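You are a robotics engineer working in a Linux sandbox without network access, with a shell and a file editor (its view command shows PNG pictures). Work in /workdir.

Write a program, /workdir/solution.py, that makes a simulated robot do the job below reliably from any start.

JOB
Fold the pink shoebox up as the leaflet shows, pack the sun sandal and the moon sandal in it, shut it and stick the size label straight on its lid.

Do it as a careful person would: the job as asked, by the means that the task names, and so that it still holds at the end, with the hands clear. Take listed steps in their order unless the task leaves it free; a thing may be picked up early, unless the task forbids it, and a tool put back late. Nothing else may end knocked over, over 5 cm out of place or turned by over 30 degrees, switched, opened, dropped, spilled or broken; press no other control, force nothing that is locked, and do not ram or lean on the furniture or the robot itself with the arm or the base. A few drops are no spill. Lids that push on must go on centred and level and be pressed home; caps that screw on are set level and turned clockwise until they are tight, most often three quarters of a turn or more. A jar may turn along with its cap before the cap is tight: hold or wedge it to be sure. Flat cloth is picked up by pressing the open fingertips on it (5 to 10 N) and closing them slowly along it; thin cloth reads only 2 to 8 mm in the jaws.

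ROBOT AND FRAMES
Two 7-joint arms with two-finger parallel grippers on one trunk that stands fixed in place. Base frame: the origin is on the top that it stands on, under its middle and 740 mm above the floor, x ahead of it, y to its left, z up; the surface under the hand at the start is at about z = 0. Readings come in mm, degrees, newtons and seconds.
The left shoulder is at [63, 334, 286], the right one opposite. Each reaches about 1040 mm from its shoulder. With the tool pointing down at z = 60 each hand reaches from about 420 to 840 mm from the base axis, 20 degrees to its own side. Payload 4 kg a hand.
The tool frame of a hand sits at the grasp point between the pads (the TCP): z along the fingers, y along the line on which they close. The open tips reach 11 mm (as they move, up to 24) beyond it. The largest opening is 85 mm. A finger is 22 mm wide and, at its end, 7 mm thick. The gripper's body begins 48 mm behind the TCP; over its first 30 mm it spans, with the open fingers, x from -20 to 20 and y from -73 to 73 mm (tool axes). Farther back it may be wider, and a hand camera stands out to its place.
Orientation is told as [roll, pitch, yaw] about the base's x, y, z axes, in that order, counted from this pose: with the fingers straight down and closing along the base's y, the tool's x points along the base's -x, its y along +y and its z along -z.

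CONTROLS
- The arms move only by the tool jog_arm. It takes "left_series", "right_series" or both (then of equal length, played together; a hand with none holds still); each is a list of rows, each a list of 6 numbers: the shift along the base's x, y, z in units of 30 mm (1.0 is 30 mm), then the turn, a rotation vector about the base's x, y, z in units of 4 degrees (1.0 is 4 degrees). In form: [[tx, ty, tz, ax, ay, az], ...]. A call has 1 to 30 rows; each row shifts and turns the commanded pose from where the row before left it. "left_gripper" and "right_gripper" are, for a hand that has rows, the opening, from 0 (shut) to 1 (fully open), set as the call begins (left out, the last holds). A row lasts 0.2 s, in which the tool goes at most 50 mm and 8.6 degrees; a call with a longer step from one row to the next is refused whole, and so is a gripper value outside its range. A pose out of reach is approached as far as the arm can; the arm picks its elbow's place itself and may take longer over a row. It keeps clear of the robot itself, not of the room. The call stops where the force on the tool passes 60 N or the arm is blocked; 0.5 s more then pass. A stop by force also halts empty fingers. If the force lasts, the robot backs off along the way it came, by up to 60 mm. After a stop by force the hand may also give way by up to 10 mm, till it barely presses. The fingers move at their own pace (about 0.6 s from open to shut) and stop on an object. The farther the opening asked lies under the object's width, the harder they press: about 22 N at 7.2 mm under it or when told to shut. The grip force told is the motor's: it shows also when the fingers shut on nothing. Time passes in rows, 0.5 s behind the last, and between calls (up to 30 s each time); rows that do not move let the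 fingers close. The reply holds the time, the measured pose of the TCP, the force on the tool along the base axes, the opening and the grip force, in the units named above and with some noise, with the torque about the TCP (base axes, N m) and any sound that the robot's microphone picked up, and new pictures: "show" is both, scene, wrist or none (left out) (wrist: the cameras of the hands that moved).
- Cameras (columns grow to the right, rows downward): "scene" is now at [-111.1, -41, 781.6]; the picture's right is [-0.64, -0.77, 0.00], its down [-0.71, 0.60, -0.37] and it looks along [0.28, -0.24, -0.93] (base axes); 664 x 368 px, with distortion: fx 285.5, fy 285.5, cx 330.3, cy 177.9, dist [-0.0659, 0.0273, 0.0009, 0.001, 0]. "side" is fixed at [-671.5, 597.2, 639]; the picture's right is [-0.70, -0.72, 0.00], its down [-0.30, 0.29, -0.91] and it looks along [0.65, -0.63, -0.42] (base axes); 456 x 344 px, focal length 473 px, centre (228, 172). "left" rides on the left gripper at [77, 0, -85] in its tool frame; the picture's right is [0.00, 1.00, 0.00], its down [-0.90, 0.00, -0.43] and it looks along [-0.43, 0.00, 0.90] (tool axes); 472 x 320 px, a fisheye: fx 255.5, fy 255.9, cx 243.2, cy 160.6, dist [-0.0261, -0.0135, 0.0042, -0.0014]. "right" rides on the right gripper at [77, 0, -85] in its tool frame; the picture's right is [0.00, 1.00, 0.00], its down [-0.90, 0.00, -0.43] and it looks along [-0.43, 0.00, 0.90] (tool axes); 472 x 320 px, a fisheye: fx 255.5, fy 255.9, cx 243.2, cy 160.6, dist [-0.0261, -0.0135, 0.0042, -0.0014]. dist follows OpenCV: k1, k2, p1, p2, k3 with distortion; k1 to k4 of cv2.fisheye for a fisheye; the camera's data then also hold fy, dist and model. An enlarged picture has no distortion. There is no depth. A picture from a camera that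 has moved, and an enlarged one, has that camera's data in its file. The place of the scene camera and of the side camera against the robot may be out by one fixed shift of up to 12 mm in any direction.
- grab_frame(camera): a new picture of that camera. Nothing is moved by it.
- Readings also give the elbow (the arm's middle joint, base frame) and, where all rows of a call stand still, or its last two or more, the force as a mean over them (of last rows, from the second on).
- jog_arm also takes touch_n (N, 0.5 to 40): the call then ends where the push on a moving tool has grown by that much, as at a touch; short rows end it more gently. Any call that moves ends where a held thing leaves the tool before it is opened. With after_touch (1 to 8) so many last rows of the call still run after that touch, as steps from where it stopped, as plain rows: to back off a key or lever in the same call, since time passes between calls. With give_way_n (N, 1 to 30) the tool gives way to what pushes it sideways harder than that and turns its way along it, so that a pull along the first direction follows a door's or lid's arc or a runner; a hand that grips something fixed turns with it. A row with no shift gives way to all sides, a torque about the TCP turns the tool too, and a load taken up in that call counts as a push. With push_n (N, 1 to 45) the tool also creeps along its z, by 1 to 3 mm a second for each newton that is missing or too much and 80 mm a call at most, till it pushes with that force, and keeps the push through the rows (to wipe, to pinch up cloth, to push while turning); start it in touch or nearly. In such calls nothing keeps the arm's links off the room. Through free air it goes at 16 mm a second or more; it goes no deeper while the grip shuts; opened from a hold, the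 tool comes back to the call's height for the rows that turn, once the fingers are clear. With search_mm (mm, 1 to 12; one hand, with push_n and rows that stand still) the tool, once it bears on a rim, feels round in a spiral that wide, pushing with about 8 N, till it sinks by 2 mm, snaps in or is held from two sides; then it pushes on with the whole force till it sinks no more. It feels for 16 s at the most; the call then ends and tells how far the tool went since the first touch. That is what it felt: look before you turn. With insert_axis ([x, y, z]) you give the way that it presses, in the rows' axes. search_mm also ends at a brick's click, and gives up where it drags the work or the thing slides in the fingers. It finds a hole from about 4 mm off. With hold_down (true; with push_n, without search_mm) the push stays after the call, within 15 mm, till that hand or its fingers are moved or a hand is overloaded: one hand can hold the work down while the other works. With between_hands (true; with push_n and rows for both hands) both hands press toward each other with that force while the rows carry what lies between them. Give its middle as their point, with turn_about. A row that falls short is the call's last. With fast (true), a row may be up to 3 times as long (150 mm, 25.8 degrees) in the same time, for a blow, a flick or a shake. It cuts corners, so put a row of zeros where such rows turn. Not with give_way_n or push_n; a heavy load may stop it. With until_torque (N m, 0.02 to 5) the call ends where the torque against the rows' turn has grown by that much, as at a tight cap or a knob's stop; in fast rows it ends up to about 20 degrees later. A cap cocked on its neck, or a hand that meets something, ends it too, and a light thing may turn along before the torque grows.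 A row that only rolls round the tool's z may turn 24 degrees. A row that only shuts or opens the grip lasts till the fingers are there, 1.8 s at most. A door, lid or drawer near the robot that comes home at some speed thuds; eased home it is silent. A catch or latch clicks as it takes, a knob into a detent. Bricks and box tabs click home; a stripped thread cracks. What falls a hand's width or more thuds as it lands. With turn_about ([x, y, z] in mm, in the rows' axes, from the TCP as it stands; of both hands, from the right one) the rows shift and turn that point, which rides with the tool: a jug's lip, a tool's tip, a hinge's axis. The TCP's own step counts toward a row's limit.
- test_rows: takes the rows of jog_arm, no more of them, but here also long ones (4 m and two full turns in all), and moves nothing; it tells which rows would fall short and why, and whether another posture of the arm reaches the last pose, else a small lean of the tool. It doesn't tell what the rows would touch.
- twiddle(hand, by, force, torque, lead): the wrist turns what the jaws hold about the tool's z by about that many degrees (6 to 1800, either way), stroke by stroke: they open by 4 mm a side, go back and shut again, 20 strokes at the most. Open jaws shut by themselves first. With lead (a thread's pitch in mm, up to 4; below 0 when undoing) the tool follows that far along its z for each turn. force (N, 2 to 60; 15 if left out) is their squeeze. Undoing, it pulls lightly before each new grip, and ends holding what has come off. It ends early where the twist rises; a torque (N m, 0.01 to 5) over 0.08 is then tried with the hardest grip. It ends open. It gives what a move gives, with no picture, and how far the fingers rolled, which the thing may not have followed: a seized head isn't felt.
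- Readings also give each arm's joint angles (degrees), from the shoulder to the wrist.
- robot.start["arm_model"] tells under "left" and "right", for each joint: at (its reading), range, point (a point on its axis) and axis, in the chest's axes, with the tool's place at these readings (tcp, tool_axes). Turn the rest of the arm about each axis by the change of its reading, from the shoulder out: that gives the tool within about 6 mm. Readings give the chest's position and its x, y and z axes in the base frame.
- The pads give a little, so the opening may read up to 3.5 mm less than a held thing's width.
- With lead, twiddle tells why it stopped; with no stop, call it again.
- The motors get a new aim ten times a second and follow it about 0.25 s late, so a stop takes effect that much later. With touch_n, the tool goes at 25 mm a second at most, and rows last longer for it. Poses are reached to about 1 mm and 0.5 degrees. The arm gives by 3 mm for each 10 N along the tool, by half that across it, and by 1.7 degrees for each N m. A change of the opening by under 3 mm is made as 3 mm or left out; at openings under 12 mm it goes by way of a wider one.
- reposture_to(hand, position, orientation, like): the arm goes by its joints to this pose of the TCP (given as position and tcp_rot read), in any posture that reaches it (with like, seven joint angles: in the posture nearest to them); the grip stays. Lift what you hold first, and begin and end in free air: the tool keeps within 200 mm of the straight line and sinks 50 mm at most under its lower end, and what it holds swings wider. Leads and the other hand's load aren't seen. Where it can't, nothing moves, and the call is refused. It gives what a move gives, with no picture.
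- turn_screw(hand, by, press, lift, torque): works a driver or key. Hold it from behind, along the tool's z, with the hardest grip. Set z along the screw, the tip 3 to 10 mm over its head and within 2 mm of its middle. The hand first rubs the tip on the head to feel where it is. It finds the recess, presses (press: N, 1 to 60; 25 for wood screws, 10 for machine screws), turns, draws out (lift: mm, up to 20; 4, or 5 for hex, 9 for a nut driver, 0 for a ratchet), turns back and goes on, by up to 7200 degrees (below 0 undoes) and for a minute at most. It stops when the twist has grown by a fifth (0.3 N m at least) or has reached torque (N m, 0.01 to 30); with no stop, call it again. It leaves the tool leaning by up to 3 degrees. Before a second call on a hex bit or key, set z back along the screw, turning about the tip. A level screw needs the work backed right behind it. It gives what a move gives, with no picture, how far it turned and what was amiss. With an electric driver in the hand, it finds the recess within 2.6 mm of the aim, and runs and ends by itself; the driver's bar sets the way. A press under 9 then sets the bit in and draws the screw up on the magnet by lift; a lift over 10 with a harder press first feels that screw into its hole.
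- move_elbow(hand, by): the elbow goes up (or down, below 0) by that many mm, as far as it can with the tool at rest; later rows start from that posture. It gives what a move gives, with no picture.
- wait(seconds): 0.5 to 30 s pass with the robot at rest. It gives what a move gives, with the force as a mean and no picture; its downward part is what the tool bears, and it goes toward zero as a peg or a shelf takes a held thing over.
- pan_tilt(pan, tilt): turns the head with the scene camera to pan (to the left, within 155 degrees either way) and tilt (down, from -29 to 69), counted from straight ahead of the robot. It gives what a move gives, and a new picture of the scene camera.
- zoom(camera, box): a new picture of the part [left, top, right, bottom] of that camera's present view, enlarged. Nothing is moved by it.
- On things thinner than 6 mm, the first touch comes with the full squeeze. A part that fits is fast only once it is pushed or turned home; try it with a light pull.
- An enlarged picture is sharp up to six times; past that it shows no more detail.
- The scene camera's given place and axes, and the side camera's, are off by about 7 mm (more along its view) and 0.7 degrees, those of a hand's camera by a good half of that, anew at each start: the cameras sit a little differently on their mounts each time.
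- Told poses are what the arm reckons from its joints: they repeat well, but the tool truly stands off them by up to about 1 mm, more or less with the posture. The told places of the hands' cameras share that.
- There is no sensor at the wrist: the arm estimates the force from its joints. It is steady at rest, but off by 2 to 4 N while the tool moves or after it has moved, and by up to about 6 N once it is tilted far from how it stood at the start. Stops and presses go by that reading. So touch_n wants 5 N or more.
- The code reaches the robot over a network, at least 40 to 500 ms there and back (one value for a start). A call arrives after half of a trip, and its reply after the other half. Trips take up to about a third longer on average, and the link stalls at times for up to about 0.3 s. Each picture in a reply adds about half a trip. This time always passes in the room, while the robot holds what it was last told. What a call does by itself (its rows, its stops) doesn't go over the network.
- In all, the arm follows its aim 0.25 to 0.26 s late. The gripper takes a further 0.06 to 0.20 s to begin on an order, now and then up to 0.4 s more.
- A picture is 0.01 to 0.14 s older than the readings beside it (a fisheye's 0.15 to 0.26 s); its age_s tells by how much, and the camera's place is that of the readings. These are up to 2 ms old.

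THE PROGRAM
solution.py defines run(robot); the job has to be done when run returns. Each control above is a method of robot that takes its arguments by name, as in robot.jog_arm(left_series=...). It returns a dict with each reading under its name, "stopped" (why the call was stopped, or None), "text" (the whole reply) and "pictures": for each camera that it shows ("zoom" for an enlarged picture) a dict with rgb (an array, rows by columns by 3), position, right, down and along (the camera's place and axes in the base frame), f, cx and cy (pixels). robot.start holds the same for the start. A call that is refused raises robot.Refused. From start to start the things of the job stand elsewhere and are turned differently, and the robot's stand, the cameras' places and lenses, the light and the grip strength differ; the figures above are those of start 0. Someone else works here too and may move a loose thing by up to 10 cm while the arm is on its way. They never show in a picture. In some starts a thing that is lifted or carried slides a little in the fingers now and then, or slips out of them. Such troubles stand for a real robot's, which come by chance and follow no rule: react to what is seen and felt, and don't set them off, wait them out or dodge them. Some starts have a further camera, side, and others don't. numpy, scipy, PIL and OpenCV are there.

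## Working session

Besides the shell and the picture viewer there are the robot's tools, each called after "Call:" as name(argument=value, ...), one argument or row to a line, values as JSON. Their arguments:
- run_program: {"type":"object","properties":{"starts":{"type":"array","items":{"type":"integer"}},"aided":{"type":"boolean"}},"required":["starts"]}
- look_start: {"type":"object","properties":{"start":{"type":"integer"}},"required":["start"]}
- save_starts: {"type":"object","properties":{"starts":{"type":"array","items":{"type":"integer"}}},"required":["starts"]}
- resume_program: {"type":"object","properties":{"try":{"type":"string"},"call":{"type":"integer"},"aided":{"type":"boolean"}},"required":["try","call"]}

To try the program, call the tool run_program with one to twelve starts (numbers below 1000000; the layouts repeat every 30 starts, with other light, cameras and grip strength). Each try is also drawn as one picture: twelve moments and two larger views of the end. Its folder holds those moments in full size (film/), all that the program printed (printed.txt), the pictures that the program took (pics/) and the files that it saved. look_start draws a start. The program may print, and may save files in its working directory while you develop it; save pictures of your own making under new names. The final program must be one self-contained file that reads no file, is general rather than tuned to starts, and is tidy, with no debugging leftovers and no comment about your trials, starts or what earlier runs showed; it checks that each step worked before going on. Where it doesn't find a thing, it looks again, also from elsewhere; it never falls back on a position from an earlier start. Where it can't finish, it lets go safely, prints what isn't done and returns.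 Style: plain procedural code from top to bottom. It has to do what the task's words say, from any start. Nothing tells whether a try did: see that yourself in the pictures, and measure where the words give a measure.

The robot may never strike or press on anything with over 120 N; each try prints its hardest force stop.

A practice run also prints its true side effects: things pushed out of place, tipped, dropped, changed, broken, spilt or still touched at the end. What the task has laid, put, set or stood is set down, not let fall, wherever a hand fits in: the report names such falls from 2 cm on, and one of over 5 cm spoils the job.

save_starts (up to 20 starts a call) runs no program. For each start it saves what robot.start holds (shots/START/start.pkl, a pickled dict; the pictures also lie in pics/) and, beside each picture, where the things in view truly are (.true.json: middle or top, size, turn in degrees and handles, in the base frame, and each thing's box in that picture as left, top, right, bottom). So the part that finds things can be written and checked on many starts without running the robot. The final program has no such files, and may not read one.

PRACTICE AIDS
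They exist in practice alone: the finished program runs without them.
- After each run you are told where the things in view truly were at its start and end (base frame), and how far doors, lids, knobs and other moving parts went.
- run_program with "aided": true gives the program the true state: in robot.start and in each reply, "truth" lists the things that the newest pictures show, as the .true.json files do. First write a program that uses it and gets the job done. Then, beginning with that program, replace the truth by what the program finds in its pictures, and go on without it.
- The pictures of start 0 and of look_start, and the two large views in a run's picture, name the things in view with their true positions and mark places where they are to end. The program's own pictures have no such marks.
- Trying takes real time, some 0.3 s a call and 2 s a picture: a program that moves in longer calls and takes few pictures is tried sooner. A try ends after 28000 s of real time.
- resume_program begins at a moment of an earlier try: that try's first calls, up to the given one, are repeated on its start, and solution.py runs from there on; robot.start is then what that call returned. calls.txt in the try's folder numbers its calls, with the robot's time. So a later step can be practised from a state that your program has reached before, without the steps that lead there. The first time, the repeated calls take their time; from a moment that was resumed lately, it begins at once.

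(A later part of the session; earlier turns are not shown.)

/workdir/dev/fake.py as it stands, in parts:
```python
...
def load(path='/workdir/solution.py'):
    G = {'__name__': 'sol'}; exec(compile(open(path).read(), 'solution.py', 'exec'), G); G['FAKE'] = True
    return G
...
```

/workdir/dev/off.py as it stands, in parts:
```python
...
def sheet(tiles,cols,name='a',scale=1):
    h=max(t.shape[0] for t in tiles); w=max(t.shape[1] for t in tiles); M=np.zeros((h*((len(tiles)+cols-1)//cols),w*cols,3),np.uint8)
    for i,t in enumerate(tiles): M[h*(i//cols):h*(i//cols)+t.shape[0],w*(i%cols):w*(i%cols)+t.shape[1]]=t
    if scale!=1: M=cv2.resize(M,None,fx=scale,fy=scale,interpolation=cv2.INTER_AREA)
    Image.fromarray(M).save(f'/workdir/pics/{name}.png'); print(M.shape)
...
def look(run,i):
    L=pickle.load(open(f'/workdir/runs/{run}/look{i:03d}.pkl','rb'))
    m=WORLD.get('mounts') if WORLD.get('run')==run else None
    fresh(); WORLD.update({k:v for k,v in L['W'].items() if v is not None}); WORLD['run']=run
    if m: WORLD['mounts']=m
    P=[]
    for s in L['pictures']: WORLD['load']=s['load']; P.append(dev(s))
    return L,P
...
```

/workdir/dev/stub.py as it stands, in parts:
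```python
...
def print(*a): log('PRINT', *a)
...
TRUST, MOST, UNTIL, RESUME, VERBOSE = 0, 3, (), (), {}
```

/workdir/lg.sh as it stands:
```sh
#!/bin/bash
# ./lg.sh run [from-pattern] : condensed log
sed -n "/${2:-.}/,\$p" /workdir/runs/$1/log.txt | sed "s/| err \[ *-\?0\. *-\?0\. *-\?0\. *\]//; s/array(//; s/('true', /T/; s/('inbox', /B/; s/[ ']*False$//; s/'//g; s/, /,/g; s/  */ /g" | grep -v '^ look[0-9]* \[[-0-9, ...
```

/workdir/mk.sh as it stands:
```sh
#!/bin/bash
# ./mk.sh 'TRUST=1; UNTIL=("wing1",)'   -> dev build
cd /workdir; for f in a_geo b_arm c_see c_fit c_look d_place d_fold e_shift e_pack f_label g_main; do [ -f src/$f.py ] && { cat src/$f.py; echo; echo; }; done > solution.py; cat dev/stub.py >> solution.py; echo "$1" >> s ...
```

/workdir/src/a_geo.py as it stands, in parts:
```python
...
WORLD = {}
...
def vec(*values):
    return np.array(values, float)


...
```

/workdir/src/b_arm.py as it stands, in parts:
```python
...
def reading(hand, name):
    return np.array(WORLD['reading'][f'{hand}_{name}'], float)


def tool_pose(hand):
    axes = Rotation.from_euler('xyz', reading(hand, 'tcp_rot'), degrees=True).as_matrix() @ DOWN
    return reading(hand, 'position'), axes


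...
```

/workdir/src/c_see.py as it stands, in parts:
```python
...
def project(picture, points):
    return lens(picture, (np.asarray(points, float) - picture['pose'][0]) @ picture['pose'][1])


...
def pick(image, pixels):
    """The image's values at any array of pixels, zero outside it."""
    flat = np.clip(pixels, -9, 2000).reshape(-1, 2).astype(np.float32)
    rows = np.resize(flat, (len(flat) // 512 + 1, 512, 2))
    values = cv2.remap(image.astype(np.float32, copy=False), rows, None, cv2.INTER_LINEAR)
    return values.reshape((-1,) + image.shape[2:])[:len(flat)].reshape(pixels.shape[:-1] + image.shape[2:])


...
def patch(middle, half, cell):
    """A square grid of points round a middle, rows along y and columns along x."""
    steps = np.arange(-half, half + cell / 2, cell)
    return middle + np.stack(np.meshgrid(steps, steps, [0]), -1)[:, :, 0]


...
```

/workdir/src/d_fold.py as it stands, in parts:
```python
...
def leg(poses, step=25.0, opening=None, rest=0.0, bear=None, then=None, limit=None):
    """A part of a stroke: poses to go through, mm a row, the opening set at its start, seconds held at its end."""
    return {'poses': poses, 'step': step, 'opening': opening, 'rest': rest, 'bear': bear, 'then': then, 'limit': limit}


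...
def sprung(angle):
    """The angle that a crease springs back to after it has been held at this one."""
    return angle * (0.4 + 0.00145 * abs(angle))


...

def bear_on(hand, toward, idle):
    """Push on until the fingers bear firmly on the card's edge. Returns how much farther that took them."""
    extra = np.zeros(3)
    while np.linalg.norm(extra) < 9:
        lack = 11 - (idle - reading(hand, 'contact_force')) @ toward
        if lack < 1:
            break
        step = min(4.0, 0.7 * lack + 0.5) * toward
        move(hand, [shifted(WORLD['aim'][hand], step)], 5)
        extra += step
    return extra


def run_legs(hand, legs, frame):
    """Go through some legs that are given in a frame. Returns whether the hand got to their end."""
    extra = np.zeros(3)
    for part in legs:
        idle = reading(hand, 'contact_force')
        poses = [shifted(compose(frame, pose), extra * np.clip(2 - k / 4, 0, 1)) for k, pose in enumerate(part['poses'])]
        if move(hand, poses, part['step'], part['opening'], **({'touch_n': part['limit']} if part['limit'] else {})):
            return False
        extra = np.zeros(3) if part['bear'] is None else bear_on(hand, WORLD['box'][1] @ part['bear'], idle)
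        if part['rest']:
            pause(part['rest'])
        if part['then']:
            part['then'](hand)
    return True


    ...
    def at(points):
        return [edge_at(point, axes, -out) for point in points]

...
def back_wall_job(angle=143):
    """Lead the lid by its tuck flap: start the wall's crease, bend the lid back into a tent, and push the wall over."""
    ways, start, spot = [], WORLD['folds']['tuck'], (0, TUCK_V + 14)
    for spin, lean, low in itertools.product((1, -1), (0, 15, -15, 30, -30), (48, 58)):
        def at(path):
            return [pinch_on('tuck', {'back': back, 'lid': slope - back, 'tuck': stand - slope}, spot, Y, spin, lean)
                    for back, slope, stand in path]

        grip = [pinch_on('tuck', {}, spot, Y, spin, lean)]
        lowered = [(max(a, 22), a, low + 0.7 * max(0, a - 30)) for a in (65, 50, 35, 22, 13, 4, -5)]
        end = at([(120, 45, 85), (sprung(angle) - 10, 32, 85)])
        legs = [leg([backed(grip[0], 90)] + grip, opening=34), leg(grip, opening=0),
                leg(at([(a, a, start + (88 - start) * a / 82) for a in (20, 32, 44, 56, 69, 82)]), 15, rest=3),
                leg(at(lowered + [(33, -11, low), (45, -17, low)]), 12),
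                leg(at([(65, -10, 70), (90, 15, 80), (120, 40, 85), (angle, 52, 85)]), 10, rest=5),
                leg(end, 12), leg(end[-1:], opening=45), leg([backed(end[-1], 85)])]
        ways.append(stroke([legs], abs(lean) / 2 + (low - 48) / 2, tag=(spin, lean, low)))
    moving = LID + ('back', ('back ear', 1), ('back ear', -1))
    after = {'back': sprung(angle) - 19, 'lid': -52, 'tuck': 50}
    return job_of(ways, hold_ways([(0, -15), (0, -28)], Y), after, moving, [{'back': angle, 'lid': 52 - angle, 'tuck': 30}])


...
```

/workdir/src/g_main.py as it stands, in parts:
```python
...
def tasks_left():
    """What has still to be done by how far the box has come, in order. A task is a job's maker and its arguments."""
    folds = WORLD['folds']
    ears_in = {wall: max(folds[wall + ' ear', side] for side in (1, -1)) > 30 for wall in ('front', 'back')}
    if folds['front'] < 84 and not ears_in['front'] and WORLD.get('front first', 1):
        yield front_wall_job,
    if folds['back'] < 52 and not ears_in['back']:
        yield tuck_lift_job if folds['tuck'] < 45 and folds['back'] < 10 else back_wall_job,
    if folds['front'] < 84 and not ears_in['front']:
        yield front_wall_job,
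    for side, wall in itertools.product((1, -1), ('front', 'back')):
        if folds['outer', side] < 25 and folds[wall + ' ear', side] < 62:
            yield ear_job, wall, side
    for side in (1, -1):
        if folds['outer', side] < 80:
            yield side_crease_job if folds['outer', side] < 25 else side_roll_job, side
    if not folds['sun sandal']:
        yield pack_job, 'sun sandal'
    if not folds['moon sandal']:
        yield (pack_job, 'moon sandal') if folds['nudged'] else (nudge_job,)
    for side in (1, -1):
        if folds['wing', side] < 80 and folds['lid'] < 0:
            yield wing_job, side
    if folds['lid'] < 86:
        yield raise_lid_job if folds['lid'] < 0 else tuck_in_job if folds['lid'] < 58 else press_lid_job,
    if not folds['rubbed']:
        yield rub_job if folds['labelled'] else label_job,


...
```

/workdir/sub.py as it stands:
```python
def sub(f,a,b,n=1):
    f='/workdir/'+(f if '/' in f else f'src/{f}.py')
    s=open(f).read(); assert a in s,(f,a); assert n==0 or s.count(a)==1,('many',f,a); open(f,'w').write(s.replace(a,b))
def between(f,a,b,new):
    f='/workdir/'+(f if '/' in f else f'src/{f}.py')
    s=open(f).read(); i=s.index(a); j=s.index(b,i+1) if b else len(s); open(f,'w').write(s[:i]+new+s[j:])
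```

```bash
cd /workdir && python3 - <<'E'
exec(open('sub.py').read())
sub('d_fold', "lowered = [(max(a, 22), a, low + 0.7 * max(0, a - 30)) for a in (65, 50, 35, 22, 13, 4, -5)]", "lowered = [(max(a, 15), a, low + 0.7 * max(0, a - 30)) for a in (65, 50, 38, 26, 15, 6, -3)]")
sub('d_fold', "leg(at(lowered + [(33, -11, low), (45, -17, low)]), 12),", "leg(at(lowered + [(30, -11, low), (48, -19, low)]), 12, then=jammed),")
sub('d_fold', """        if part['then']:
            part['then'](hand)
""", """        if part['then'] and part['then'](hand):
            return False
""")
sub('d_fold', "def bear_on(hand, toward, idle):", '''def jammed(hand):
    """Whether the pinched card has refused to go along with the hand."""
    return np.linalg.norm(tool_pose(hand)[0] - WORLD['aim'][hand][0]) > 5 or reading(hand, 'opening') > 4.5


def bear_on(hand, toward, idle):''')
sub('d_fold', "after = {'back': sprung(angle) - 19, 'lid': -52, 'tuck': 50}", "after = {'back': sprung(angle) - 19, 'lid': -50, 'tuck': 42}")
sub('g_main', """ and WORLD.get('front first', 1):""", ":")
sub('g_main', """folds['tuck'] < 45 and folds['back'] < 10 else back_wall_job,
    if folds['front'] < 84 and not ears_in['front']:
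        yield front_wall_job,
""", """folds['tuck'] < 58 and folds['back'] < 10 else back_wall_job,
""")
E
./mk.sh 'TRUST=2; MOST=5'
python3 - <<'E'
import pickle,json,glob
for n in range(30):
    t={}
    for f in glob.glob(f'/workdir/shots/{n}/pics/*.true.json')+glob.glob(f'/workdir/shots/{n}/*.true.json'):
        j=json.load(open(f)); j=j if isinstance(j,list) else j.get('things',j)
        for x in j: t[x['name']]=x
    print(n,[(k[:3],[round(v) for v in t[k]['centre'][:2]],round(t[k]['yaw'])) for k in ('pink shoebox','size label') if k in t],end='; ')
E
```

```text
0 [('pin', [16, -159], -90), ('siz', [193, -541], -59)]; 1 [('pin', [233, -439], -37), ('siz', [514, -546], -55)]; 2 [('pin', [19, 177], -95), ('siz', [246, -160], -112)]; 3 [('pin', [306, 490], 173), ('siz', [299, 723], 101)]; 4 [('pin', [44, -161], -97), ('siz', [269, -348], -100)]; 5 [('pin', [270, -400], -24), ('siz', [596, -519], -71)]; 6 [('pin', [267, -380], -58), ('siz', [531, -489], -70)]; 7 [('pin', [23, -157], -90), ('siz', [227, -425], -96)]; 8 [('pin', [244, -376], -43), ('siz', [593, -443], -71)]; 9 [('pin', [325, 481], 93), ('siz', [150, 672], 66)]; 10 [('pin', [336, -360], -71), ('siz', [593, -558], -20)]; 11 [('pin', [222, -447], -62), ('siz', [574, -636], -21)]; 12 [('pin', [276, -386], -43), ('siz', [622, -477], -37)]; 13 [('pin', [221, -433], -38), ('siz', [527, -488], -68)]; 14 [('pin', [23, -167], -79), ('siz', [243, -504], -115)]; 15 [('pin', [253, -443], -64), ('siz', [558, -561], -21)]; 16 [('pin', [39, 157], -99), ('siz', [239, -215], -95)]; 17 [('pin', [277, -442], -62), ('siz', [628, -440], -30)]; 18 [('pin', [309, -377], -57), ('siz', [634, -456], -13)]; 19 [('pin', [404, 389], 93), ('siz', [164, 675], 61)]; 20 [('pin', [344, 413], 122), ('siz', [176, 833], 75)]; 21 [('pin',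 [274, -510], -23), ('siz', [578, -505], -46)]; 22 [('pin', [62, 167], -99), ('siz', [248, -201], -89)]; 23 [('pin', [243, -413], -68), ('siz', [585, -531], -26)]; 24 [('pin', [291, -396], -75), ('siz', [571, -471], -79)]; 25 [('pin', [244, -413], -60), ('siz', [498, -583], -29)]; 26 [('pin', [309, -462], -36), ('siz', [617, -558], -42)]; 27 [('pin', [276, -404], -50), ('siz', [562, -539], -13)]; 28 [('pin', [255, -417], -46), ('siz', [585, -625], -32)]; 29 [('pin', [303, -364], -51), ('siz', [600, -501], -37)]; 
```

Call:
run_program(
  starts=[49,36],
  aided=true,
)

```text
start 49: the program ran to its end; ended at 1004 s after 551 calls; force stops 0; side effects: gs shirt was pushed out of place; picture: runs/067_start49/film.png
truly, at the start (base frame, mm): pink shoebox middle [404.0, 388.0, 1.0], turned 93.0 degrees; sun sandal middle [189.0, 113.0, 14.0], turned -178.0 degrees; pink shoebox inside top [400.0, 388.0, 2.0], turned 93.0 degrees; moon sandal middle [121.0, 232.0, 14.0], turned 103.0 degrees; size label middle [164.0, 675.0, 75.0], turned 61.0 degrees; pink shoebox right front ear middle [490.0, 507.0, 1.0], turned to -0.0 degrees (shut 90.0, open 0.0); pink shoebox right wall top middle [395.0, 547.0, 1.0], turned to 0.0 degrees (shut 90.0, open 0.0); pink shoebox right outer wall middle [397.0, 511.0, 1.0], turned to -0.0 degrees (shut 90.0, open 0.0); pink shoebox right inner wall middle [392.0, 583.0, 1.0], turned to 0.0 degrees (shut 90.0, open 0.0); pink shoebox front wall middle [498.0, 394.0, 1.0], turned to -0.0 degrees (shut 90.0, open 0.0); pink shoebox right back ear middle [305.0, 496.0, 1.0], turned to 0.0 degrees (shut 90.0, open 0.0); pink shoebox left inner wall middle [416.0, 194.0, 1.0], turned to 0.0 degrees (shut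 90.0, open 0.0); pink shoebox left wall top middle [414.0, 230.0, 1.0], turned to 0.0 degrees (shut 90.0, open 0.0); pink shoebox left front ear middle [503.0, 281.0, 1.0], turned to -0.0 degrees (shut 90.0, open 0.0); pink shoebox back wall middle [310.0, 383.0, 1.0], turned to -0.0 degrees (shut 90.0, open 0.0); pink shoebox left outer wall middle [411.0, 266.0, 1.0], turned to -0.0 degrees (shut 90.0, open 0.0)
truly, at the end (base frame, mm): pink shoebox middle [242.0, 279.0, 1.0], turned -83.0 degrees; sun sandal middle [266.0, 269.0, 16.0], turned 168.0 degrees; pink shoebox inside top [246.0, 279.0, 2.0], turned -83.0 degrees; moon sandal middle [95.0, 31.0, 14.0], turned 45.0 degrees; size label middle [164.0, 675.0, 75.0], turned 61.0 degrees; orange t-shirt middle [263.0, 165.0, 41.0], its own corners (two of the hem, then the upper outer ends) [[281.0, 186.0, 42.0], [359.0, 97.0, 2.0], [317.0, 48.0, 7.0], [224.0, 177.0, 51.0]], the middle of its top edge [147.0, 173.0, 4.0], 23% lying open; pink shoebox right wall top middle [252.0, 193.0, 69.0], turned to 92.7 degrees (shut 90.0, open 0.0); pink shoebox right front ear middle [219.0, 189.0, 34.0], turned to 89.5 degrees (shut 90.0, open 0.0); pink shoebox right outer wall middle [253.0, 191.0, 35.0], turned to 89.6 degrees (shut 90.0, open 0.0); pink shoebox right inner wall middle [252.0, 196.0, 35.0], turned to 86.6 degrees (shut 90.0, open 0.0); pink shoebox right back ear middle [286.0, 197.0, 34.0], turned to 89.5 degrees (shut 90.0, open 0.0); pink shoebox right lid wing middle [364.0, 186.0, 104.0], turned to -1.1 degrees (shut 90.0, open 0.0); pink shoebox front wall middle [182.0, 272.0, 35.0], turned to 89.0 degrees (shut 90.0, open 0.0); pink shoebox back wall middle [302.0, 286.0, 35.0], turned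 to 89.4 degrees (shut 90.0, open 0.0); pink shoebox lid middle [350.0, 291.0, 103.0], turned to -53.8 degrees (shut 90.0, open 0.0); pink shoebox left front ear middle [199.0, 360.0, 34.0], turned to 89.5 degrees (shut 90.0, open 0.0)
truly, parts that move: pink shoebox right front ear turns from 90 (shut) to 0 (open) degrees: -0 at the start, -71.4 to 148.2 on the way, 89.5 at the end; pink shoebox right wall top turns from 90 (shut) to 0 (open) degrees: 0 at the start, -0.2 to 94.7 on the way, 92.7 at the end; pink shoebox right outer wall turns from 90 (shut) to 0 (open) degrees: -0 at the start, -1 to 90.5 on the way, 89.6 at the end; pink shoebox right inner wall turns from 90 (shut) to 0 (open) degrees: 0 at the start, -0.1 to 139.1 on the way, 86.6 at the end; pink shoebox front wall turns from 90 (shut) to 0 (open) degrees: -0 at the start, -5.8 to 161.3 on the way, 89 at the end; pink shoebox right back ear turns from 90 (shut) to 0 (open) degrees: 0 at the start, -8.1 to 147.5 on the way, 89.5 at the end; pink shoebox left inner wall turns from 90 (shut) to 0 (open) degrees: 0 at the start, 0 to 139.1 on the way, 85 at the end; pink shoebox left wall top turns from 90 (shut) to 0 (open) degrees: 0 at the start, -0.1 to 95.6 on the way, 94.4 at the end

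start 36: the program ran to its end; ended at 1090 s after 594 calls; force stops 1, the hardest at 70 N; side effects: none; picture: runs/067_start36/film.png
truly, at the start (base frame, mm): pink shoebox middle [267.0, -380.0, 1.0], turned -58.0 degrees; sun sandal middle [166.0, -23.0, 14.0], turned -90.0 degrees; pink shoebox inside top [271.0, -378.0, 2.0], turned -58.0 degrees; moon sandal middle [269.0, -95.0, 14.0], turned -52.0 degrees; size label middle [531.0, -489.0, 75.0], turned -70.0 degrees; leaflet middle [573.0, -82.0, 133.0], turned -49.0 degrees; pink shoebox left lid wing middle [370.0, -190.0, 1.0], turned to 0.0 degrees (shut 90.0, open 0.0); pink shoebox left back ear middle [285.0, -235.0, 1.0], turned to 0.0 degrees (shut 90.0, open 0.0); pink shoebox right inner wall middle [372.0, -544.0, 1.0], turned to 0.0 degrees (shut 90.0, open 0.0); pink shoebox tuck flap middle [501.0, -232.0, 1.0], turned to -0.0 degrees (shut 90.0, open 0.0); pink shoebox right wall top middle [352.0, -514.0, 1.0], turned to 0.0 degrees (shut 90.0, open 0.0); pink shoebox lid middle [425.0, -280.0, 1.0], turned to -0.0 degrees (shut 90.0, open 0.0); label feeder middle [565.0, -477.0, 38.0], turned -70.0 degrees; pink shoebox right outer wall middle [333.0, -483.0, 1.0], turned to -0.0 degrees (shut 90.0, open 0.0); pink shoebox left inner wall middle [163.0, -215.0, 1.0], turned to 0.0 degrees (shut 90.0, open 0.0); pink shoebox left wall top middle [182.0, -246.0, 1.0], turned to 0.0 degrees (shut 90.0, open 0.0)
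truly, at the end (base frame, mm): pink shoebox middle [380.0, -326.0, 1.0], turned -30.0 degrees; sun sandal middle [405.0, -302.0, 16.0], turned 58.0 degrees; pink shoebox inside top [382.0, -323.0, 2.0], turned -30.0 degrees; moon sandal middle [368.0, -352.0, 16.0], turned -120.0 degrees; size label middle [531.0, -489.0, 75.0], turned -70.0 degrees; pink shoebox tuck flap middle [349.0, -379.0, 145.0], turned to 43.3 degrees (shut 90.0, open 0.0); pink shoebox lid middle [387.0, -314.0, 108.0], turned to 48.0 degrees (shut 90.0, open 0.0); pink shoebox back wall middle [410.0, -275.0, 35.0], turned to 91.1 degrees (shut 90.0, open 0.0); pink shoebox left lid wing middle [312.0, -290.0, 89.0], turned to 97.1 degrees (shut 90.0, open 0.0); pink shoebox right lid wing middle [445.0, -369.0, 89.0], turned to 95.8 degrees (shut 90.0, open 0.0); pink shoebox front wall middle [350.0, -378.0, 35.0], turned to 89.6 degrees (shut 90.0, open 0.0); pink shoebox left wall top middle [306.0, -283.0, 69.0], turned to 90.3 degrees (shut 90.0, open 0.0); pink shoebox right wall top middle [454.0, -370.0, 69.0], turned to 93.2 degrees (shut 90.0, open 0.0); pink shoebox left back ear middle [322.0, -255.0, 33.0], turned to 89.6 degrees (shut 90.0, open 0.0); pink shoebox right back ear middle [471.0, -342.0, 33.0], turned to 89.6 degrees (shut 90.0, open 0.0); pink shoebox left inner wall middle [308.0, -284.0, 36.0], turned to 89.1 degrees (shut 90.0, open 0.0)
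truly, parts that move: pink shoebox left lid wing turns from 90 (shut) to 0 (open) degrees: 0 at the start, -1.5 to 165.8 on the way, 97.1 at the end; pink shoebox left back ear turns from 90 (shut) to 0 (open) degrees: 0 at the start, -4.1 to 148.8 on the way, 89.6 at the end; pink shoebox right inner wall turns from 90 (shut) to 0 (open) degrees: 0 at the start, -0.1 to 137.5 on the way, 86.2 at the end; pink shoebox tuck flap turns from 90 (shut) to 0 (open) degrees: -0 at the start, -0 to 141.1 on the way, 43.3 at the end; pink shoebox right wall top turns from 90 (shut) to 0 (open) degrees: 0 at the start, -0.1 to 96.1 on the way, 93.2 at the end; pink shoebox lid turns from 90 (shut) to 0 (open) degrees: -0 at the start, -90.2 to 82.1 on the way, 48 at the end; pink shoebox right outer wall turns from 90 (shut) to 0 (open) degrees: -0 at the start, -0.1 to 90.5 on the way, 89.6 at the end; pink shoebox left inner wall turns from 90 (shut) to 0 (open) degrees: 0 at the start, 0 to 139.4 on the way, 89.1 at the end
```

```bash
cd /workdir && ./lg.py 067_start49 067_start36
```

```text
067_start49 sh[400,390] si[164,675] su[190,113] mo[121,233]
front_wall#29 F[300,340,-21] <r23/58> su[190,117] STOP#34:touch find8sun? su[237,73]<r8/65> su[237,75]<r31/25> su[226,-95]<r71/9> mo[129,237](find12 true[121,232,14,193,0])<r47/34> mo[164,30]<l8/58> L14err[0.0,-2.6,-0.3] L15err[-1.0,-2.7,-0.4] D <l6/58>D <l15/37>D <r6/58>D <l47/10>D <r9/50>D <l3/58>D <r4/58>D <r21/49 l7/45> front=96 fe+=-40 fe-=-40 
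tuck_lift#192 <l1/55 r13/39> tuck=81 
back_wall#210 <l8/49 r28/14> back=68 lid=-48 tuck=43 
earfr1#232 <r10/37 l23/25> front=87 fe+=84 
earba1#253 <l15/29 r24/20> be+=84 
earfr-1#275 F[377,441,-70] <r14/98> back=65 S <l5/37 r8/40> fe-=85 
earba-1#308 <l6/33 r6/37> back=68 lid=-52 be-=85 
side_crease1#327 F[340,298,-93] <r9/98>S <r8/51 l16/24> back=65 o+=41 i+=62 
side_roll1#365 <r20/33 l5/37> STOP#378:left STOP#383:left |fell short right [0,-2,-28] [55,63,-43,78,76,71,-125] STOP#388:left |fell short right [0,-2,-27] [56,62,-42,78,74,70,-123] click,click |fell short right [0,-2,-26] [57,62,-39,78,73,69,-124] back=90 fe+=90 be+=90 o+=90 r+=93 i+=86 
side_crease-1#405 <l6/45 r20/19> o-=44 i-=67 
side_roll-1#428 <l26/15 r5/71> STOP#438:left STOP#443:left click,click lid=-57 fe-=90 be-=90 o-=90 r-=95 i-=85 
packsu#458 <r44/18> su[132,-171](find56 true[135,-181,14,138,0]) su[132,-171](find57 true[135,-181,14,138,0])
packsu#462 <l15/37> su[138,-189](find58 true[135,-181,14,138,0]) su[136,-187]
packsu#467 <l7/39> su[138,-189](find60 true[135,-181,14,138,0])<l40/68><l36/68><l40/68> L63err[2.6,1.1,-0.0] <l25/24> STOP#492:touch su[138,-183](find64 true[141,-183,24,137,21])
packsu#495 <l7/32> su[136,-183](find65 true[141,-183,24,137,21])<l52/68> L66err[3.2,0.5,0.1] <l57/24><l68/12> L68err[0.6,-0.2,-0.9] 
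nudge#520 F[256,278,-90] <l20/47> L69err[2.0,-2.2,-0.9] lid=-54 S <l14/27> find73sun?
packmo#548 <l12/55> mo[102,30] mo[104,28](find75 true[95,31,14,135,0])
packmo#551 |PRINT Trying again: there is no place on the table where the hands can do it.
packmo#551 |PRINT Trying again: there is no place on the table where the hands can do it.
packmo#551 |PRINT Trying again: there is no place on the table where the hands can do it.
packmo#551 |PRINT Trying again: there is no place on the table where the hands can do it.
packmo#551 |Traceback (most recent call last): |File "solution.py",line 2501,in run |else: _run(robot) |~~~~^^^^^^^ |File "solution.py",line 2361,in run |work() |~~~~^^ |File "solution.py",line 2326,in work |jobs[0][do](task,settle_box(task,jobs)) |~~~~~~~~~~^^^^^^^^^^^^ |File "solution.py",line 2465,in settle_box |if k > MOST or nm(task) in UNTIL: raise KeyboardInterrupt(dev stop) |^^^^^^^^^^^^^^^^^^^^^^^^^^^^^^^^^^^ |KeyboardInterrupt: dev stop

067_start36 sh[270,-380] si[532,-490] su[165,-23] mo[271,-97]
front_wall#39 F[282,-348,3] <l18/29> su[165,-23]<l20/42> su[295,124]<l8/37> mo[271,-95] mo[263,-21]<l13/65> mo[259,-23]<l20/31> mo[138,119]<l10/36>D <r16/35>D <l9/46>D <l14/38> L19err[2.9,-1.0,0.3] D <r14/49 l10/45> front=96 fe+=-42 fe-=-42 
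tuck_lift#141 <l18/49 r13/39> tuck=79 
back_wall#160 <l29/27 r47/8> STOP#166: the force on the tool passed |draw_back left |draw_back right front=90 
back_wall#173 <l32/49 r36/8> front=85 back=67 lid=-47 tuck=42 
earfr1#196 <r11/37 l21/22> front=89 fe+=84 
earba1#216 F[308,-322,-74] <r17/63> back=64 S <r12/30 l5/53> back=67 lid=-51 be+=84 
earfr-1#249 <l10/30 r7/36> fe-=84 
earba-1#268 <l4/33 r5/36> be-=85 
side_crease1#287 <r3/48 l19/24> o+=45 r+=3 i+=67 
side_roll1#309 <r25/30 l3/38> STOP#327:left click,click front=86 back=90 lid=-56 fe+=90 be+=90 o+=90 r+=94 i+=86 
side_crease-1#336 <l13/47 r23/19> be-=89 o-=39 i-=63 
side_roll-1#364 <l39/18 r3/72> be-=86 STOP#375:left |fell short left [-2,2,-26] [42,68,-36,56,5,67,100] click,click |fell short left [-2,2,-27] [42,69,-37,56,5,67,100] front=89 fe-=90 be-=90 o-=90 r-=91 i-=88 
packsu#394 <l17/33> su[301,126]<l40/68>
nudge#412 <l13/27> su[333,-327]B[7,32,16]
packmo#427 F[374,-341,-30] <l17/61>S <l37/28> mo[140,125]<l51/59>
wing1#456 <r16/43 l1/52> w+=96 
wing-1#473 <r30/16 l3/47> w-=98 
raise_lid#490 <r15/28> lid=21 L61err[0.9,2.7,0.3] 
tuck_in#504 <r3/75 l15/33> lid=41 
tuck_in#522 <r2/78 l4/41> lid=44 
tuck_in#540 <r2/76 l1/42>
tuck_in#558 <r2/75 l1/42> lid=47 
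tuck_in#576 <r2/74 l1/42>
tuck_in#594 |Traceback (most recent call last): |File "solution.py",line 2501,in run |else: _run(robot) |~~~~^^^^^^^ |File "solution.py",line 2361,in run |work() |~~~~^^ |File "solution.py",line 2326,in work |jobs[0][do](task,settle_box(task,jobs)) |~~~~~~~~~~^^^^^^^^^^^^ |File "solution.py",line 2465,in settle_box |if k > MOST or nm(task) in UNTIL: raise KeyboardInterrupt(dev stop) |^^^^^^^^^^^^^^^^^^^^^^^^^^^^^^^^^^^ |KeyboardInterrupt: dev stop
```

View /workdir/runs/067_start49/film.png

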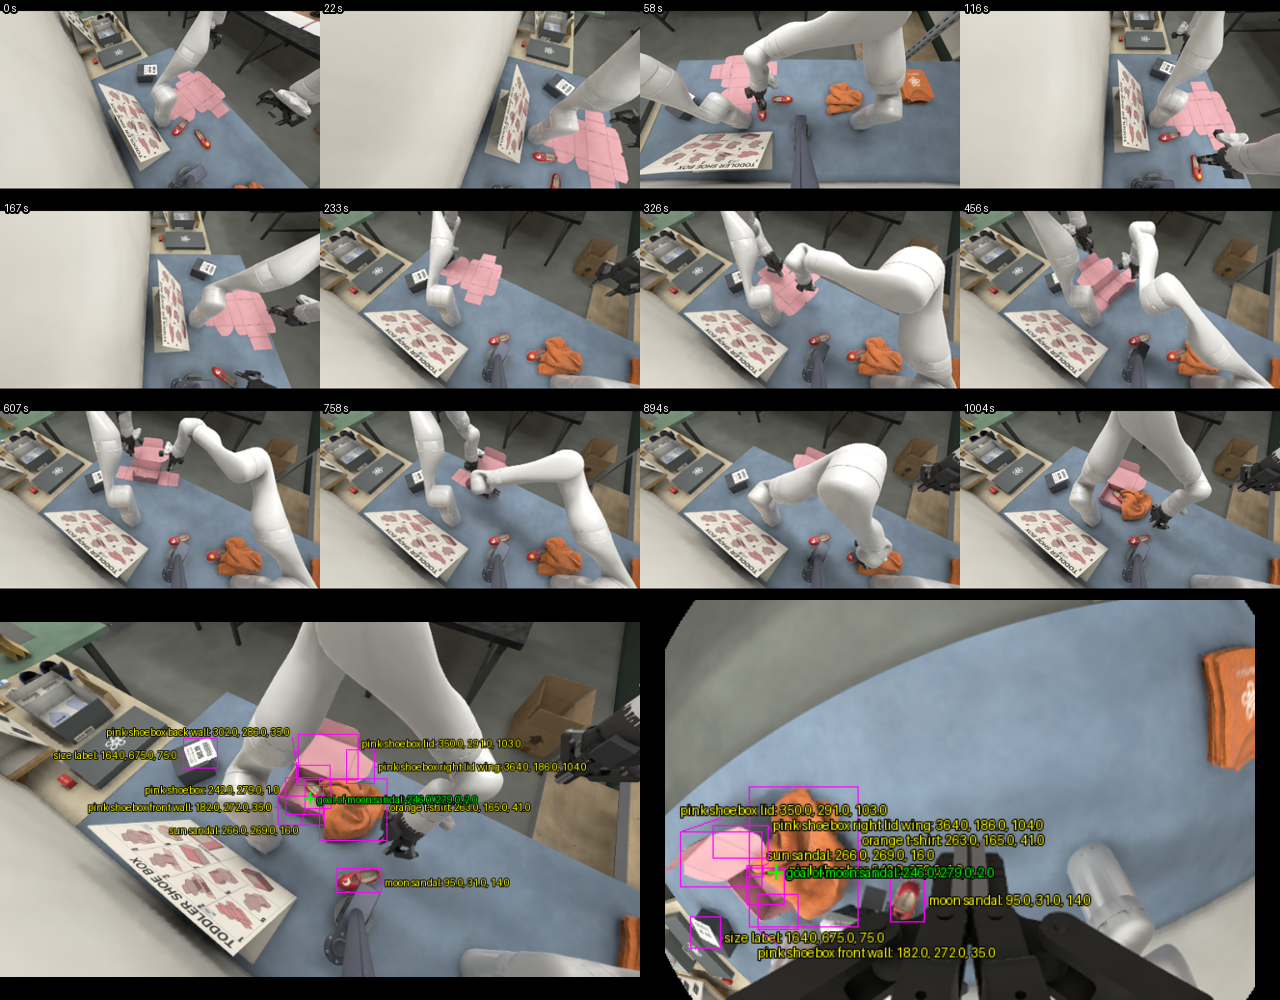

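```bash
cd /workdir && grep '^==' runs/067_start49/log.txt | tail -7; grep '^==' runs/067_start36/log.txt | tail -1; ./lg.sh 067_start36 'raise_lid' 130 | head -16;  ./lg.sh 067_start36 'back_wall' 170 | head -12; cat dev/off.py
```

```text
== nudge #520 t958 real2695 cpu105
== packmo #548 t997 real2935 cpu112
== packmo #551 t1004 real2942 cpu114
== packmo #551 t1004 real2949 cpu120
== packmo #551 t1004 real2956 cpu128
== packmo #551 t1004 real2963 cpu134
== packmo #551 t1004 real2970 cpu142
== tuck_in #594 t1090 real2174 cpu110
== raise_lid #490 t945 real1880 cpu99
 ready 23 [(r,15,28,(-1,0,20)),(l,13,0,None)]
 look60 [375,-336,-30] | err [ 0.9 1. -0. ] i++4
 look61 [376,-334,-30] lid=21 | err [0.9 2.7 0.3] 
== tuck_in #504 t980 real1941 cpu101
 ready 13 [(r,3,75,(1,0,15)),(l,15,33,(1,20,25))]
 look62 [376,-334,-30] | err [0.9 1.2 0.3] 
 look63 [377,-332,-29] lid=41 | err [ 0.8 -0.2 0.1] 
== tuck_in #522 t1005 real1994 cpu103
 ready 7 [(r,2,78,(1,0,15)),(l,4,41,(1,0,10))]
 look64 [377,-332,-29] | err [0.4 0.2 0.2] 
 look65 [377,-331,-29] lid=44 | err [ 0.4 -0. 0.1] 
== tuck_in #540 t1029 real2037 cpu104
 ready 7 [(r,2,76,(1,0,15)),(l,1,42,(1,0,10))]
 look66 [377,-331,-29] | err [0.8 0.5 0.1] 
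 look67 [378,-329,-30] | err [0.7 0. 0.3] 
== back_wall #160 t323 real568 cpu47
 ready 16 [(l,29,27,(1,15,58)),(r,47,8,((0,-28),150,-15))]
 look25 [267,-351,-1] | err [ 0.2 -1.6 -0.1] 
 STOP #166 stopped in row 5 (right hand): the force on the tool passed its limit at 70 N (the readings are from after the
 draw_back left
 draw_back right
 look26 [261,-355,-2] front=90 | err [ 0.9 -1.2 0.1] 
== back_wall #173 t342 real605 cpu50
 ready 22 [(l,32,49,(-1,0,58)),(r,36,8,((0,-15),120,-15))]
 look27 [261,-355,-2] | err [ 0.5 -0.1 0. ] 
 look28 [262,-360,-2] front=85 back=67 lid=-47 tuck=42 | err [-0.1 -0. 0.2] 
== earfr1 #196 t396 real739 cpu53
# offline helpers: exec(open('dev/off.py').read())
import pickle,sys,time,glob,json
from PIL import Image
for f_ in ('a_geo','b_arm','c_see'): exec(compile(open(f'/workdir/src/{f_}.py').read(),f_,'exec'))
np.set_printoptions(precision=1,suppress=True,linewidth=200)
def fresh():
    WORLD.clear(); WORLD.update(load={h: np.zeros((0, 4)) for h in HANDS}, solids={}, random=np.random.default_rng(0), folds={n: 0. for n in PANELS}, mounts={c:np.zeros(6) for c in ('scene',)+HANDS}, tints={}, clicks=0, poster=[], things={})
def cam_of(s): return s['kind'].split()[-1] if s['kind'].split()[-1] in HANDS else 'scene'
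def dev(s):
    WORLD['reading']=s['reading']; return developed(s,cam_of(s))
def data(n): return pickle.load(open(f'/workdir/data/{n}.pkl','rb'))
def tpose(t,z=0): return level_pose(*t['centre'][:2],t['yaw'],z)
def sheet(tiles,cols,name='a',scale=1):
    h=max(t.shape[0] for t in tiles); w=max(t.shape[1] for t in tiles); M=np.zeros((h*((len(tiles)+cols-1)//cols),w*cols,3),np.uint8)
    for i,t in enumerate(tiles): M[h*(i//cols):h*(i//cols)+t.shape[0],w*(i%cols):w*(i%cols)+t.shape[1]]=t
    if scale!=1: M=cv2.resize(M,None,fx=scale,fy=scale,interpolation=cv2.INTER_AREA)
    Image.fromarray(M).save(f'/workdir/pics/{name}.png'); print(M.shape)
for f_ in ('c_fit','c_look','d_place','d_fold','e_shift','e_pack','f_label','g_main'): exec(compile(open(f'/workdir/src/{f_}.py').read(),f_,'exec'))
def room_of(n):
    fresh(); S=data(n); T=S[-1]['truth']; P=[dev(s) for s in S if not s['kind'].startswith('zoom')]
    map_room(P); WORLD['box']=tpose(T['pink shoebox'])
    b=covered([p[3] for p in PANELS.values()],WORLD['box'])
    for k in SANDALS: b|=covered([SANDAL],compose(tpose(T[k]),level_pose(0,0,90)))
    b=grown(b,25)
    for p in P: b|=chart([p],('table',))[0]>.9
    mark_bare(b); WORLD['label']=tpose(T['size label'],FEEDER_TOP); WORLD['reading']=S[0]['reading']
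    return T
JOBS=[(tuck_lift_job,),(back_wall_job,),(front_wall_job,),(ear_job,'front',1),(ear_job,'back',1),(ear_job,'front',-1),(ear_job,'back',-1),(side_crease_job,1),(side_roll_job,1),(side_crease_job,-1),(side_roll_job,-1),(wing_job,1),(wing_job,-1),(raise_lid_job,),(tuck_in_job,),(press_lid_job,)]

def look(run,i):
    L=pickle.load(open(f'/workdir/runs/{run}/look{i:03d}.pkl','rb'))
    m=WORLD.get('mounts') if WORLD.get('run')==run else None
    fresh(); WORLD.update({k:v for k,v in L['W'].items() if v is not None}); WORLD['run']=run
    if m: WORLD['mounts']=m
    P=[]
    for s in L['pictures']: WORLD['load']=s['load']; P.append(dev(s))
    return L,P
def overlay(p,box,folds,col=(0,255,0),im=None):
    im=p['rgb'].copy() if im is None else im
    for n,pose in panel_poses(folds,box).items():
        pts=place(pose,at_height(along_edges(PANELS[n][3],6),CARD/2)); ok=(pts-p['pose'][0])@p['pose'][1][:,2]>10
        for q in project(p,pts[ok]): cv2.circle(im,tuple(np.clip(q,-9,2000).round().astype(int).tolist()),0,col,-1)
    return im
def draw_map(extra=()):
    im=np.zeros(GRID.shape[:2]+(3,),np.uint8); im[distance_to(WORLD['table'],GRID)<0]=(70,100,150); im[WORLD['elbow room']==0]=(160,100,40)
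    for k,s in WORLD['solids'].items(): im[distance_to(s,GRID+20*Z)<0]=(200,0,0) if k in SANDALS else (120,120,120)
    im[covered([place(p,at_height(PANELS[n][3],0))[:,:2] for n,p in panel_poses(WORLD['folds'],WORLD['box']).items()])]=(255,170,190)
    im[beside_posts(GRID+30*Z)<0]=255
    return im[::-1,::-1].transpose(1,0,2)[50:-70,50:-50].copy()
```

```bash
cd /workdir && python3 - <<'E'
import pickle,glob,numpy as np
for run in ('067_start49','067_start36','062_start32','061_start1','061_start5'):
  print(run)
  for k in ('sun sandal','moon sandal'):
    last=None; out=[]
    for f in sorted(glob.glob(f'runs/{run}/look*.pkl')):
        L=pickle.load(open(f,'rb')); t=L['T'].get(k)
        if not t: continue
        v=np.r_[t['centre'][:2],t['yaw']]
        if last is None or np.abs(v-last).max()>4: out.append(f"{L['pictures'][-1]['reading']['t']:.0f}s:{v[0]:.0f},{v[1]:.0f},{v[2]:.0f}"); last=v
        if L['task'].startswith('pack'): break
    print(' ',k[:3],' '.join(out))
E
```

```text
067_start49
  sun 15s:189,113,-178 108s:234,73,-180 138s:223,-91,79 212s:135,-181,48
  moo 15s:121,232,103 162s:160,33,54 186s:129,23,29 212s:107,-14,20 235s:95,31,45
067_start36
  sun 15s:166,-23,-90 141s:297,124,-68
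  moo 15s:269,-95,-52 155s:261,-19,-52 181s:140,126,-6
062_start32
  sun 14s:319,433,-133 128s:18,790,-1
  moo 14s:257,274,-85 156s:245,-8,101
061_start1
  sun 14s:34,-117,-53 163s:15,-112,-35
  moo 14s:160,-142,-43 146s:166,48,116
061_start5
  sun 16s:291,-60,99 138s:239,-48,97 157s:250,120,113
  moo 16s:152,-174,-40 179s:150,-33,-65
```

```bash
cd /workdir && ./lg.sh 067_start49 'front_wall' 110 | head -48 | grep -v 'guess' | cut -c1-100; python3 - <<'E'
exec(open('dev/off.py').read())
tiles=[]
for i in (13,14,15,17,19,21):
    L,P=look('067_start49',i)
    print(i,L['kind'],round(P[0]['reading']['t']),end='; ')
    grid=patch(vec(220,150,0),420,2)
    acc=0;w=0
    for p in P:
        px=project(p,grid); c=pick(p['clear'],px)*p['f']**2/np.sum((grid-p['pose'][0])**2,-1); acc=acc+c[...,None]*pick(p['rgb'],px); w=w+c
    tiles.append(np.uint8(acc/np.maximum(w,1e-6)[...,None])[::-1,::-1].transpose(1,0,2))
sheet(tiles,3,scale=0.8)
E
```

```text
== front_wall #29 t70 real74 cpu14
 plan_spots [[300,340,-21],[422,125,91]]
 ready 6 [(r,23,58,(180,0)),(l,0,0,None)]
 find7 sun sandal [190,117,92] T[189,113,14,-88,0]) B[-264,230,14])
 STOP #34 stopped in row 7 (right hand): the force on the tool changed by as much as was asked; the 
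 find8 sun sandal None T[234,73,14,-90,0]) B[-306,188,14])
 find9 sun sandal [237,73,90] T[234,73,14,-90,0]) B[-306,188,14])
 ready 6 [(r,8,65,(180,15)),(l,0,0,None)]
 find10 sun sandal [237,75,90] T[234,73,14,-90,0]) B[-306,188,14])
 ready 6 [(r,31,25,(180,15)),(l,0,0,None)]
 find11 sun sandal [226,-95,164] T[223,-91,14,169,0]) B[-469,207,14])
 ready 9 [(r,71,9,(180,30)),(l,0,0,None)]
 find12 moon sandal [129,237,14] T[121,232,14,193,0]) B[-141,292,14])
 ready 6 [(r,47,34,(180,30)),(l,0,0,None)]
 find13 moon sandal [164,30,142] T[160,33,14,144,0]) B[-342,264,14])
 slide_box (False,[[405,389,93],[305,289,23],[300,340,-21]])
 ready 24 [(l,8,58,([-55. ,-95. , 1.6]),1,-15,0)),(r,6,0,None)]
 look14 [404,388,93] | err [ 0. -2.6 -0.3] 
 look15 [275,175,76] | err [-1. -2.7 -0.4] 
 drag_box (True,[305,289,23])
 slide_box (False,[[277,173,76],[300,340,-21]])
 ready 7 [(l,6,58,([195. ,-25. , 1.6]),-1,-15,0)),(r,0,0,None)]
 look16 [275,175,76] | err [ 0.4 -2.4 -0.3] 
 look17 [323,-11,36] | err [ 1.3 -1.8 -0. ] 
 drag_box (True,[300,340,-21])
 slide_box (False,[[325,-12,36],[300,340,-21]])
 ready 7 [(l,15,37,([-55. ,280. , 1.6]),1,-15,30)),(r,0,0,None)]
 look18 [323,-11,36] | err [ 0.3 -1.8 0.1] 
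 look19 [429,349,15] | err [-1.2 0.5 0.1] 
 drag_box (True,[300,340,-21])
 slide_box (False,[[428,349,15],[300,340,-21]])
 ready 14 [(r,6,58,([ 55. ,-95. , 1.6]),1,-15,0)),(l,0,0,None)]
 look20 [429,349,15] | err [-0.4 0.1 0.1] 
 look21 [231,306,15] | err [ 1.2 0.6 -0.5] 
 drag_box (True,[300,340,-21])
 slide_box (False,[[232,307,14],[300,340,-21]])
 ready 6 [(l,47,10,([ 0. ,280. , 1.6]),-1,-30,30)),(r,5,0,None)]
 look22 [231,306,14] | err [ 0.9 0.3 -0.4] 
 look23 [387,330,-3] | err [-0.3 0.9 -0.2] 
 drag_box (True,[300,340,-21])
 slide_box (False,[[387,331,-4],[300,340,-21]])
 ready 25 [(r,9,50,([ 0. ,-95. , 1.6]),1,-15,-15)),(l,0,0,None)]
 look24 [387,330,-3] | err [ 0.2 1.4 -0.2] 
 look25 [278,341,-4] | err [ 1.6 1.4 -0.2] 
 drag_box (True,[300,340,-21])
 slide_box (False,[[280,342,-4],[300,340,-21]])
 ready 6 [(l,3,58,([ 0. ,280. , 1.6]),-1,-15,0)),(r,7,0,None)]
13 find 162; 14 box 170; 15 box 184; 17 box 212; 19 box 235; 21 box 252; (674, 1010, 3)
```

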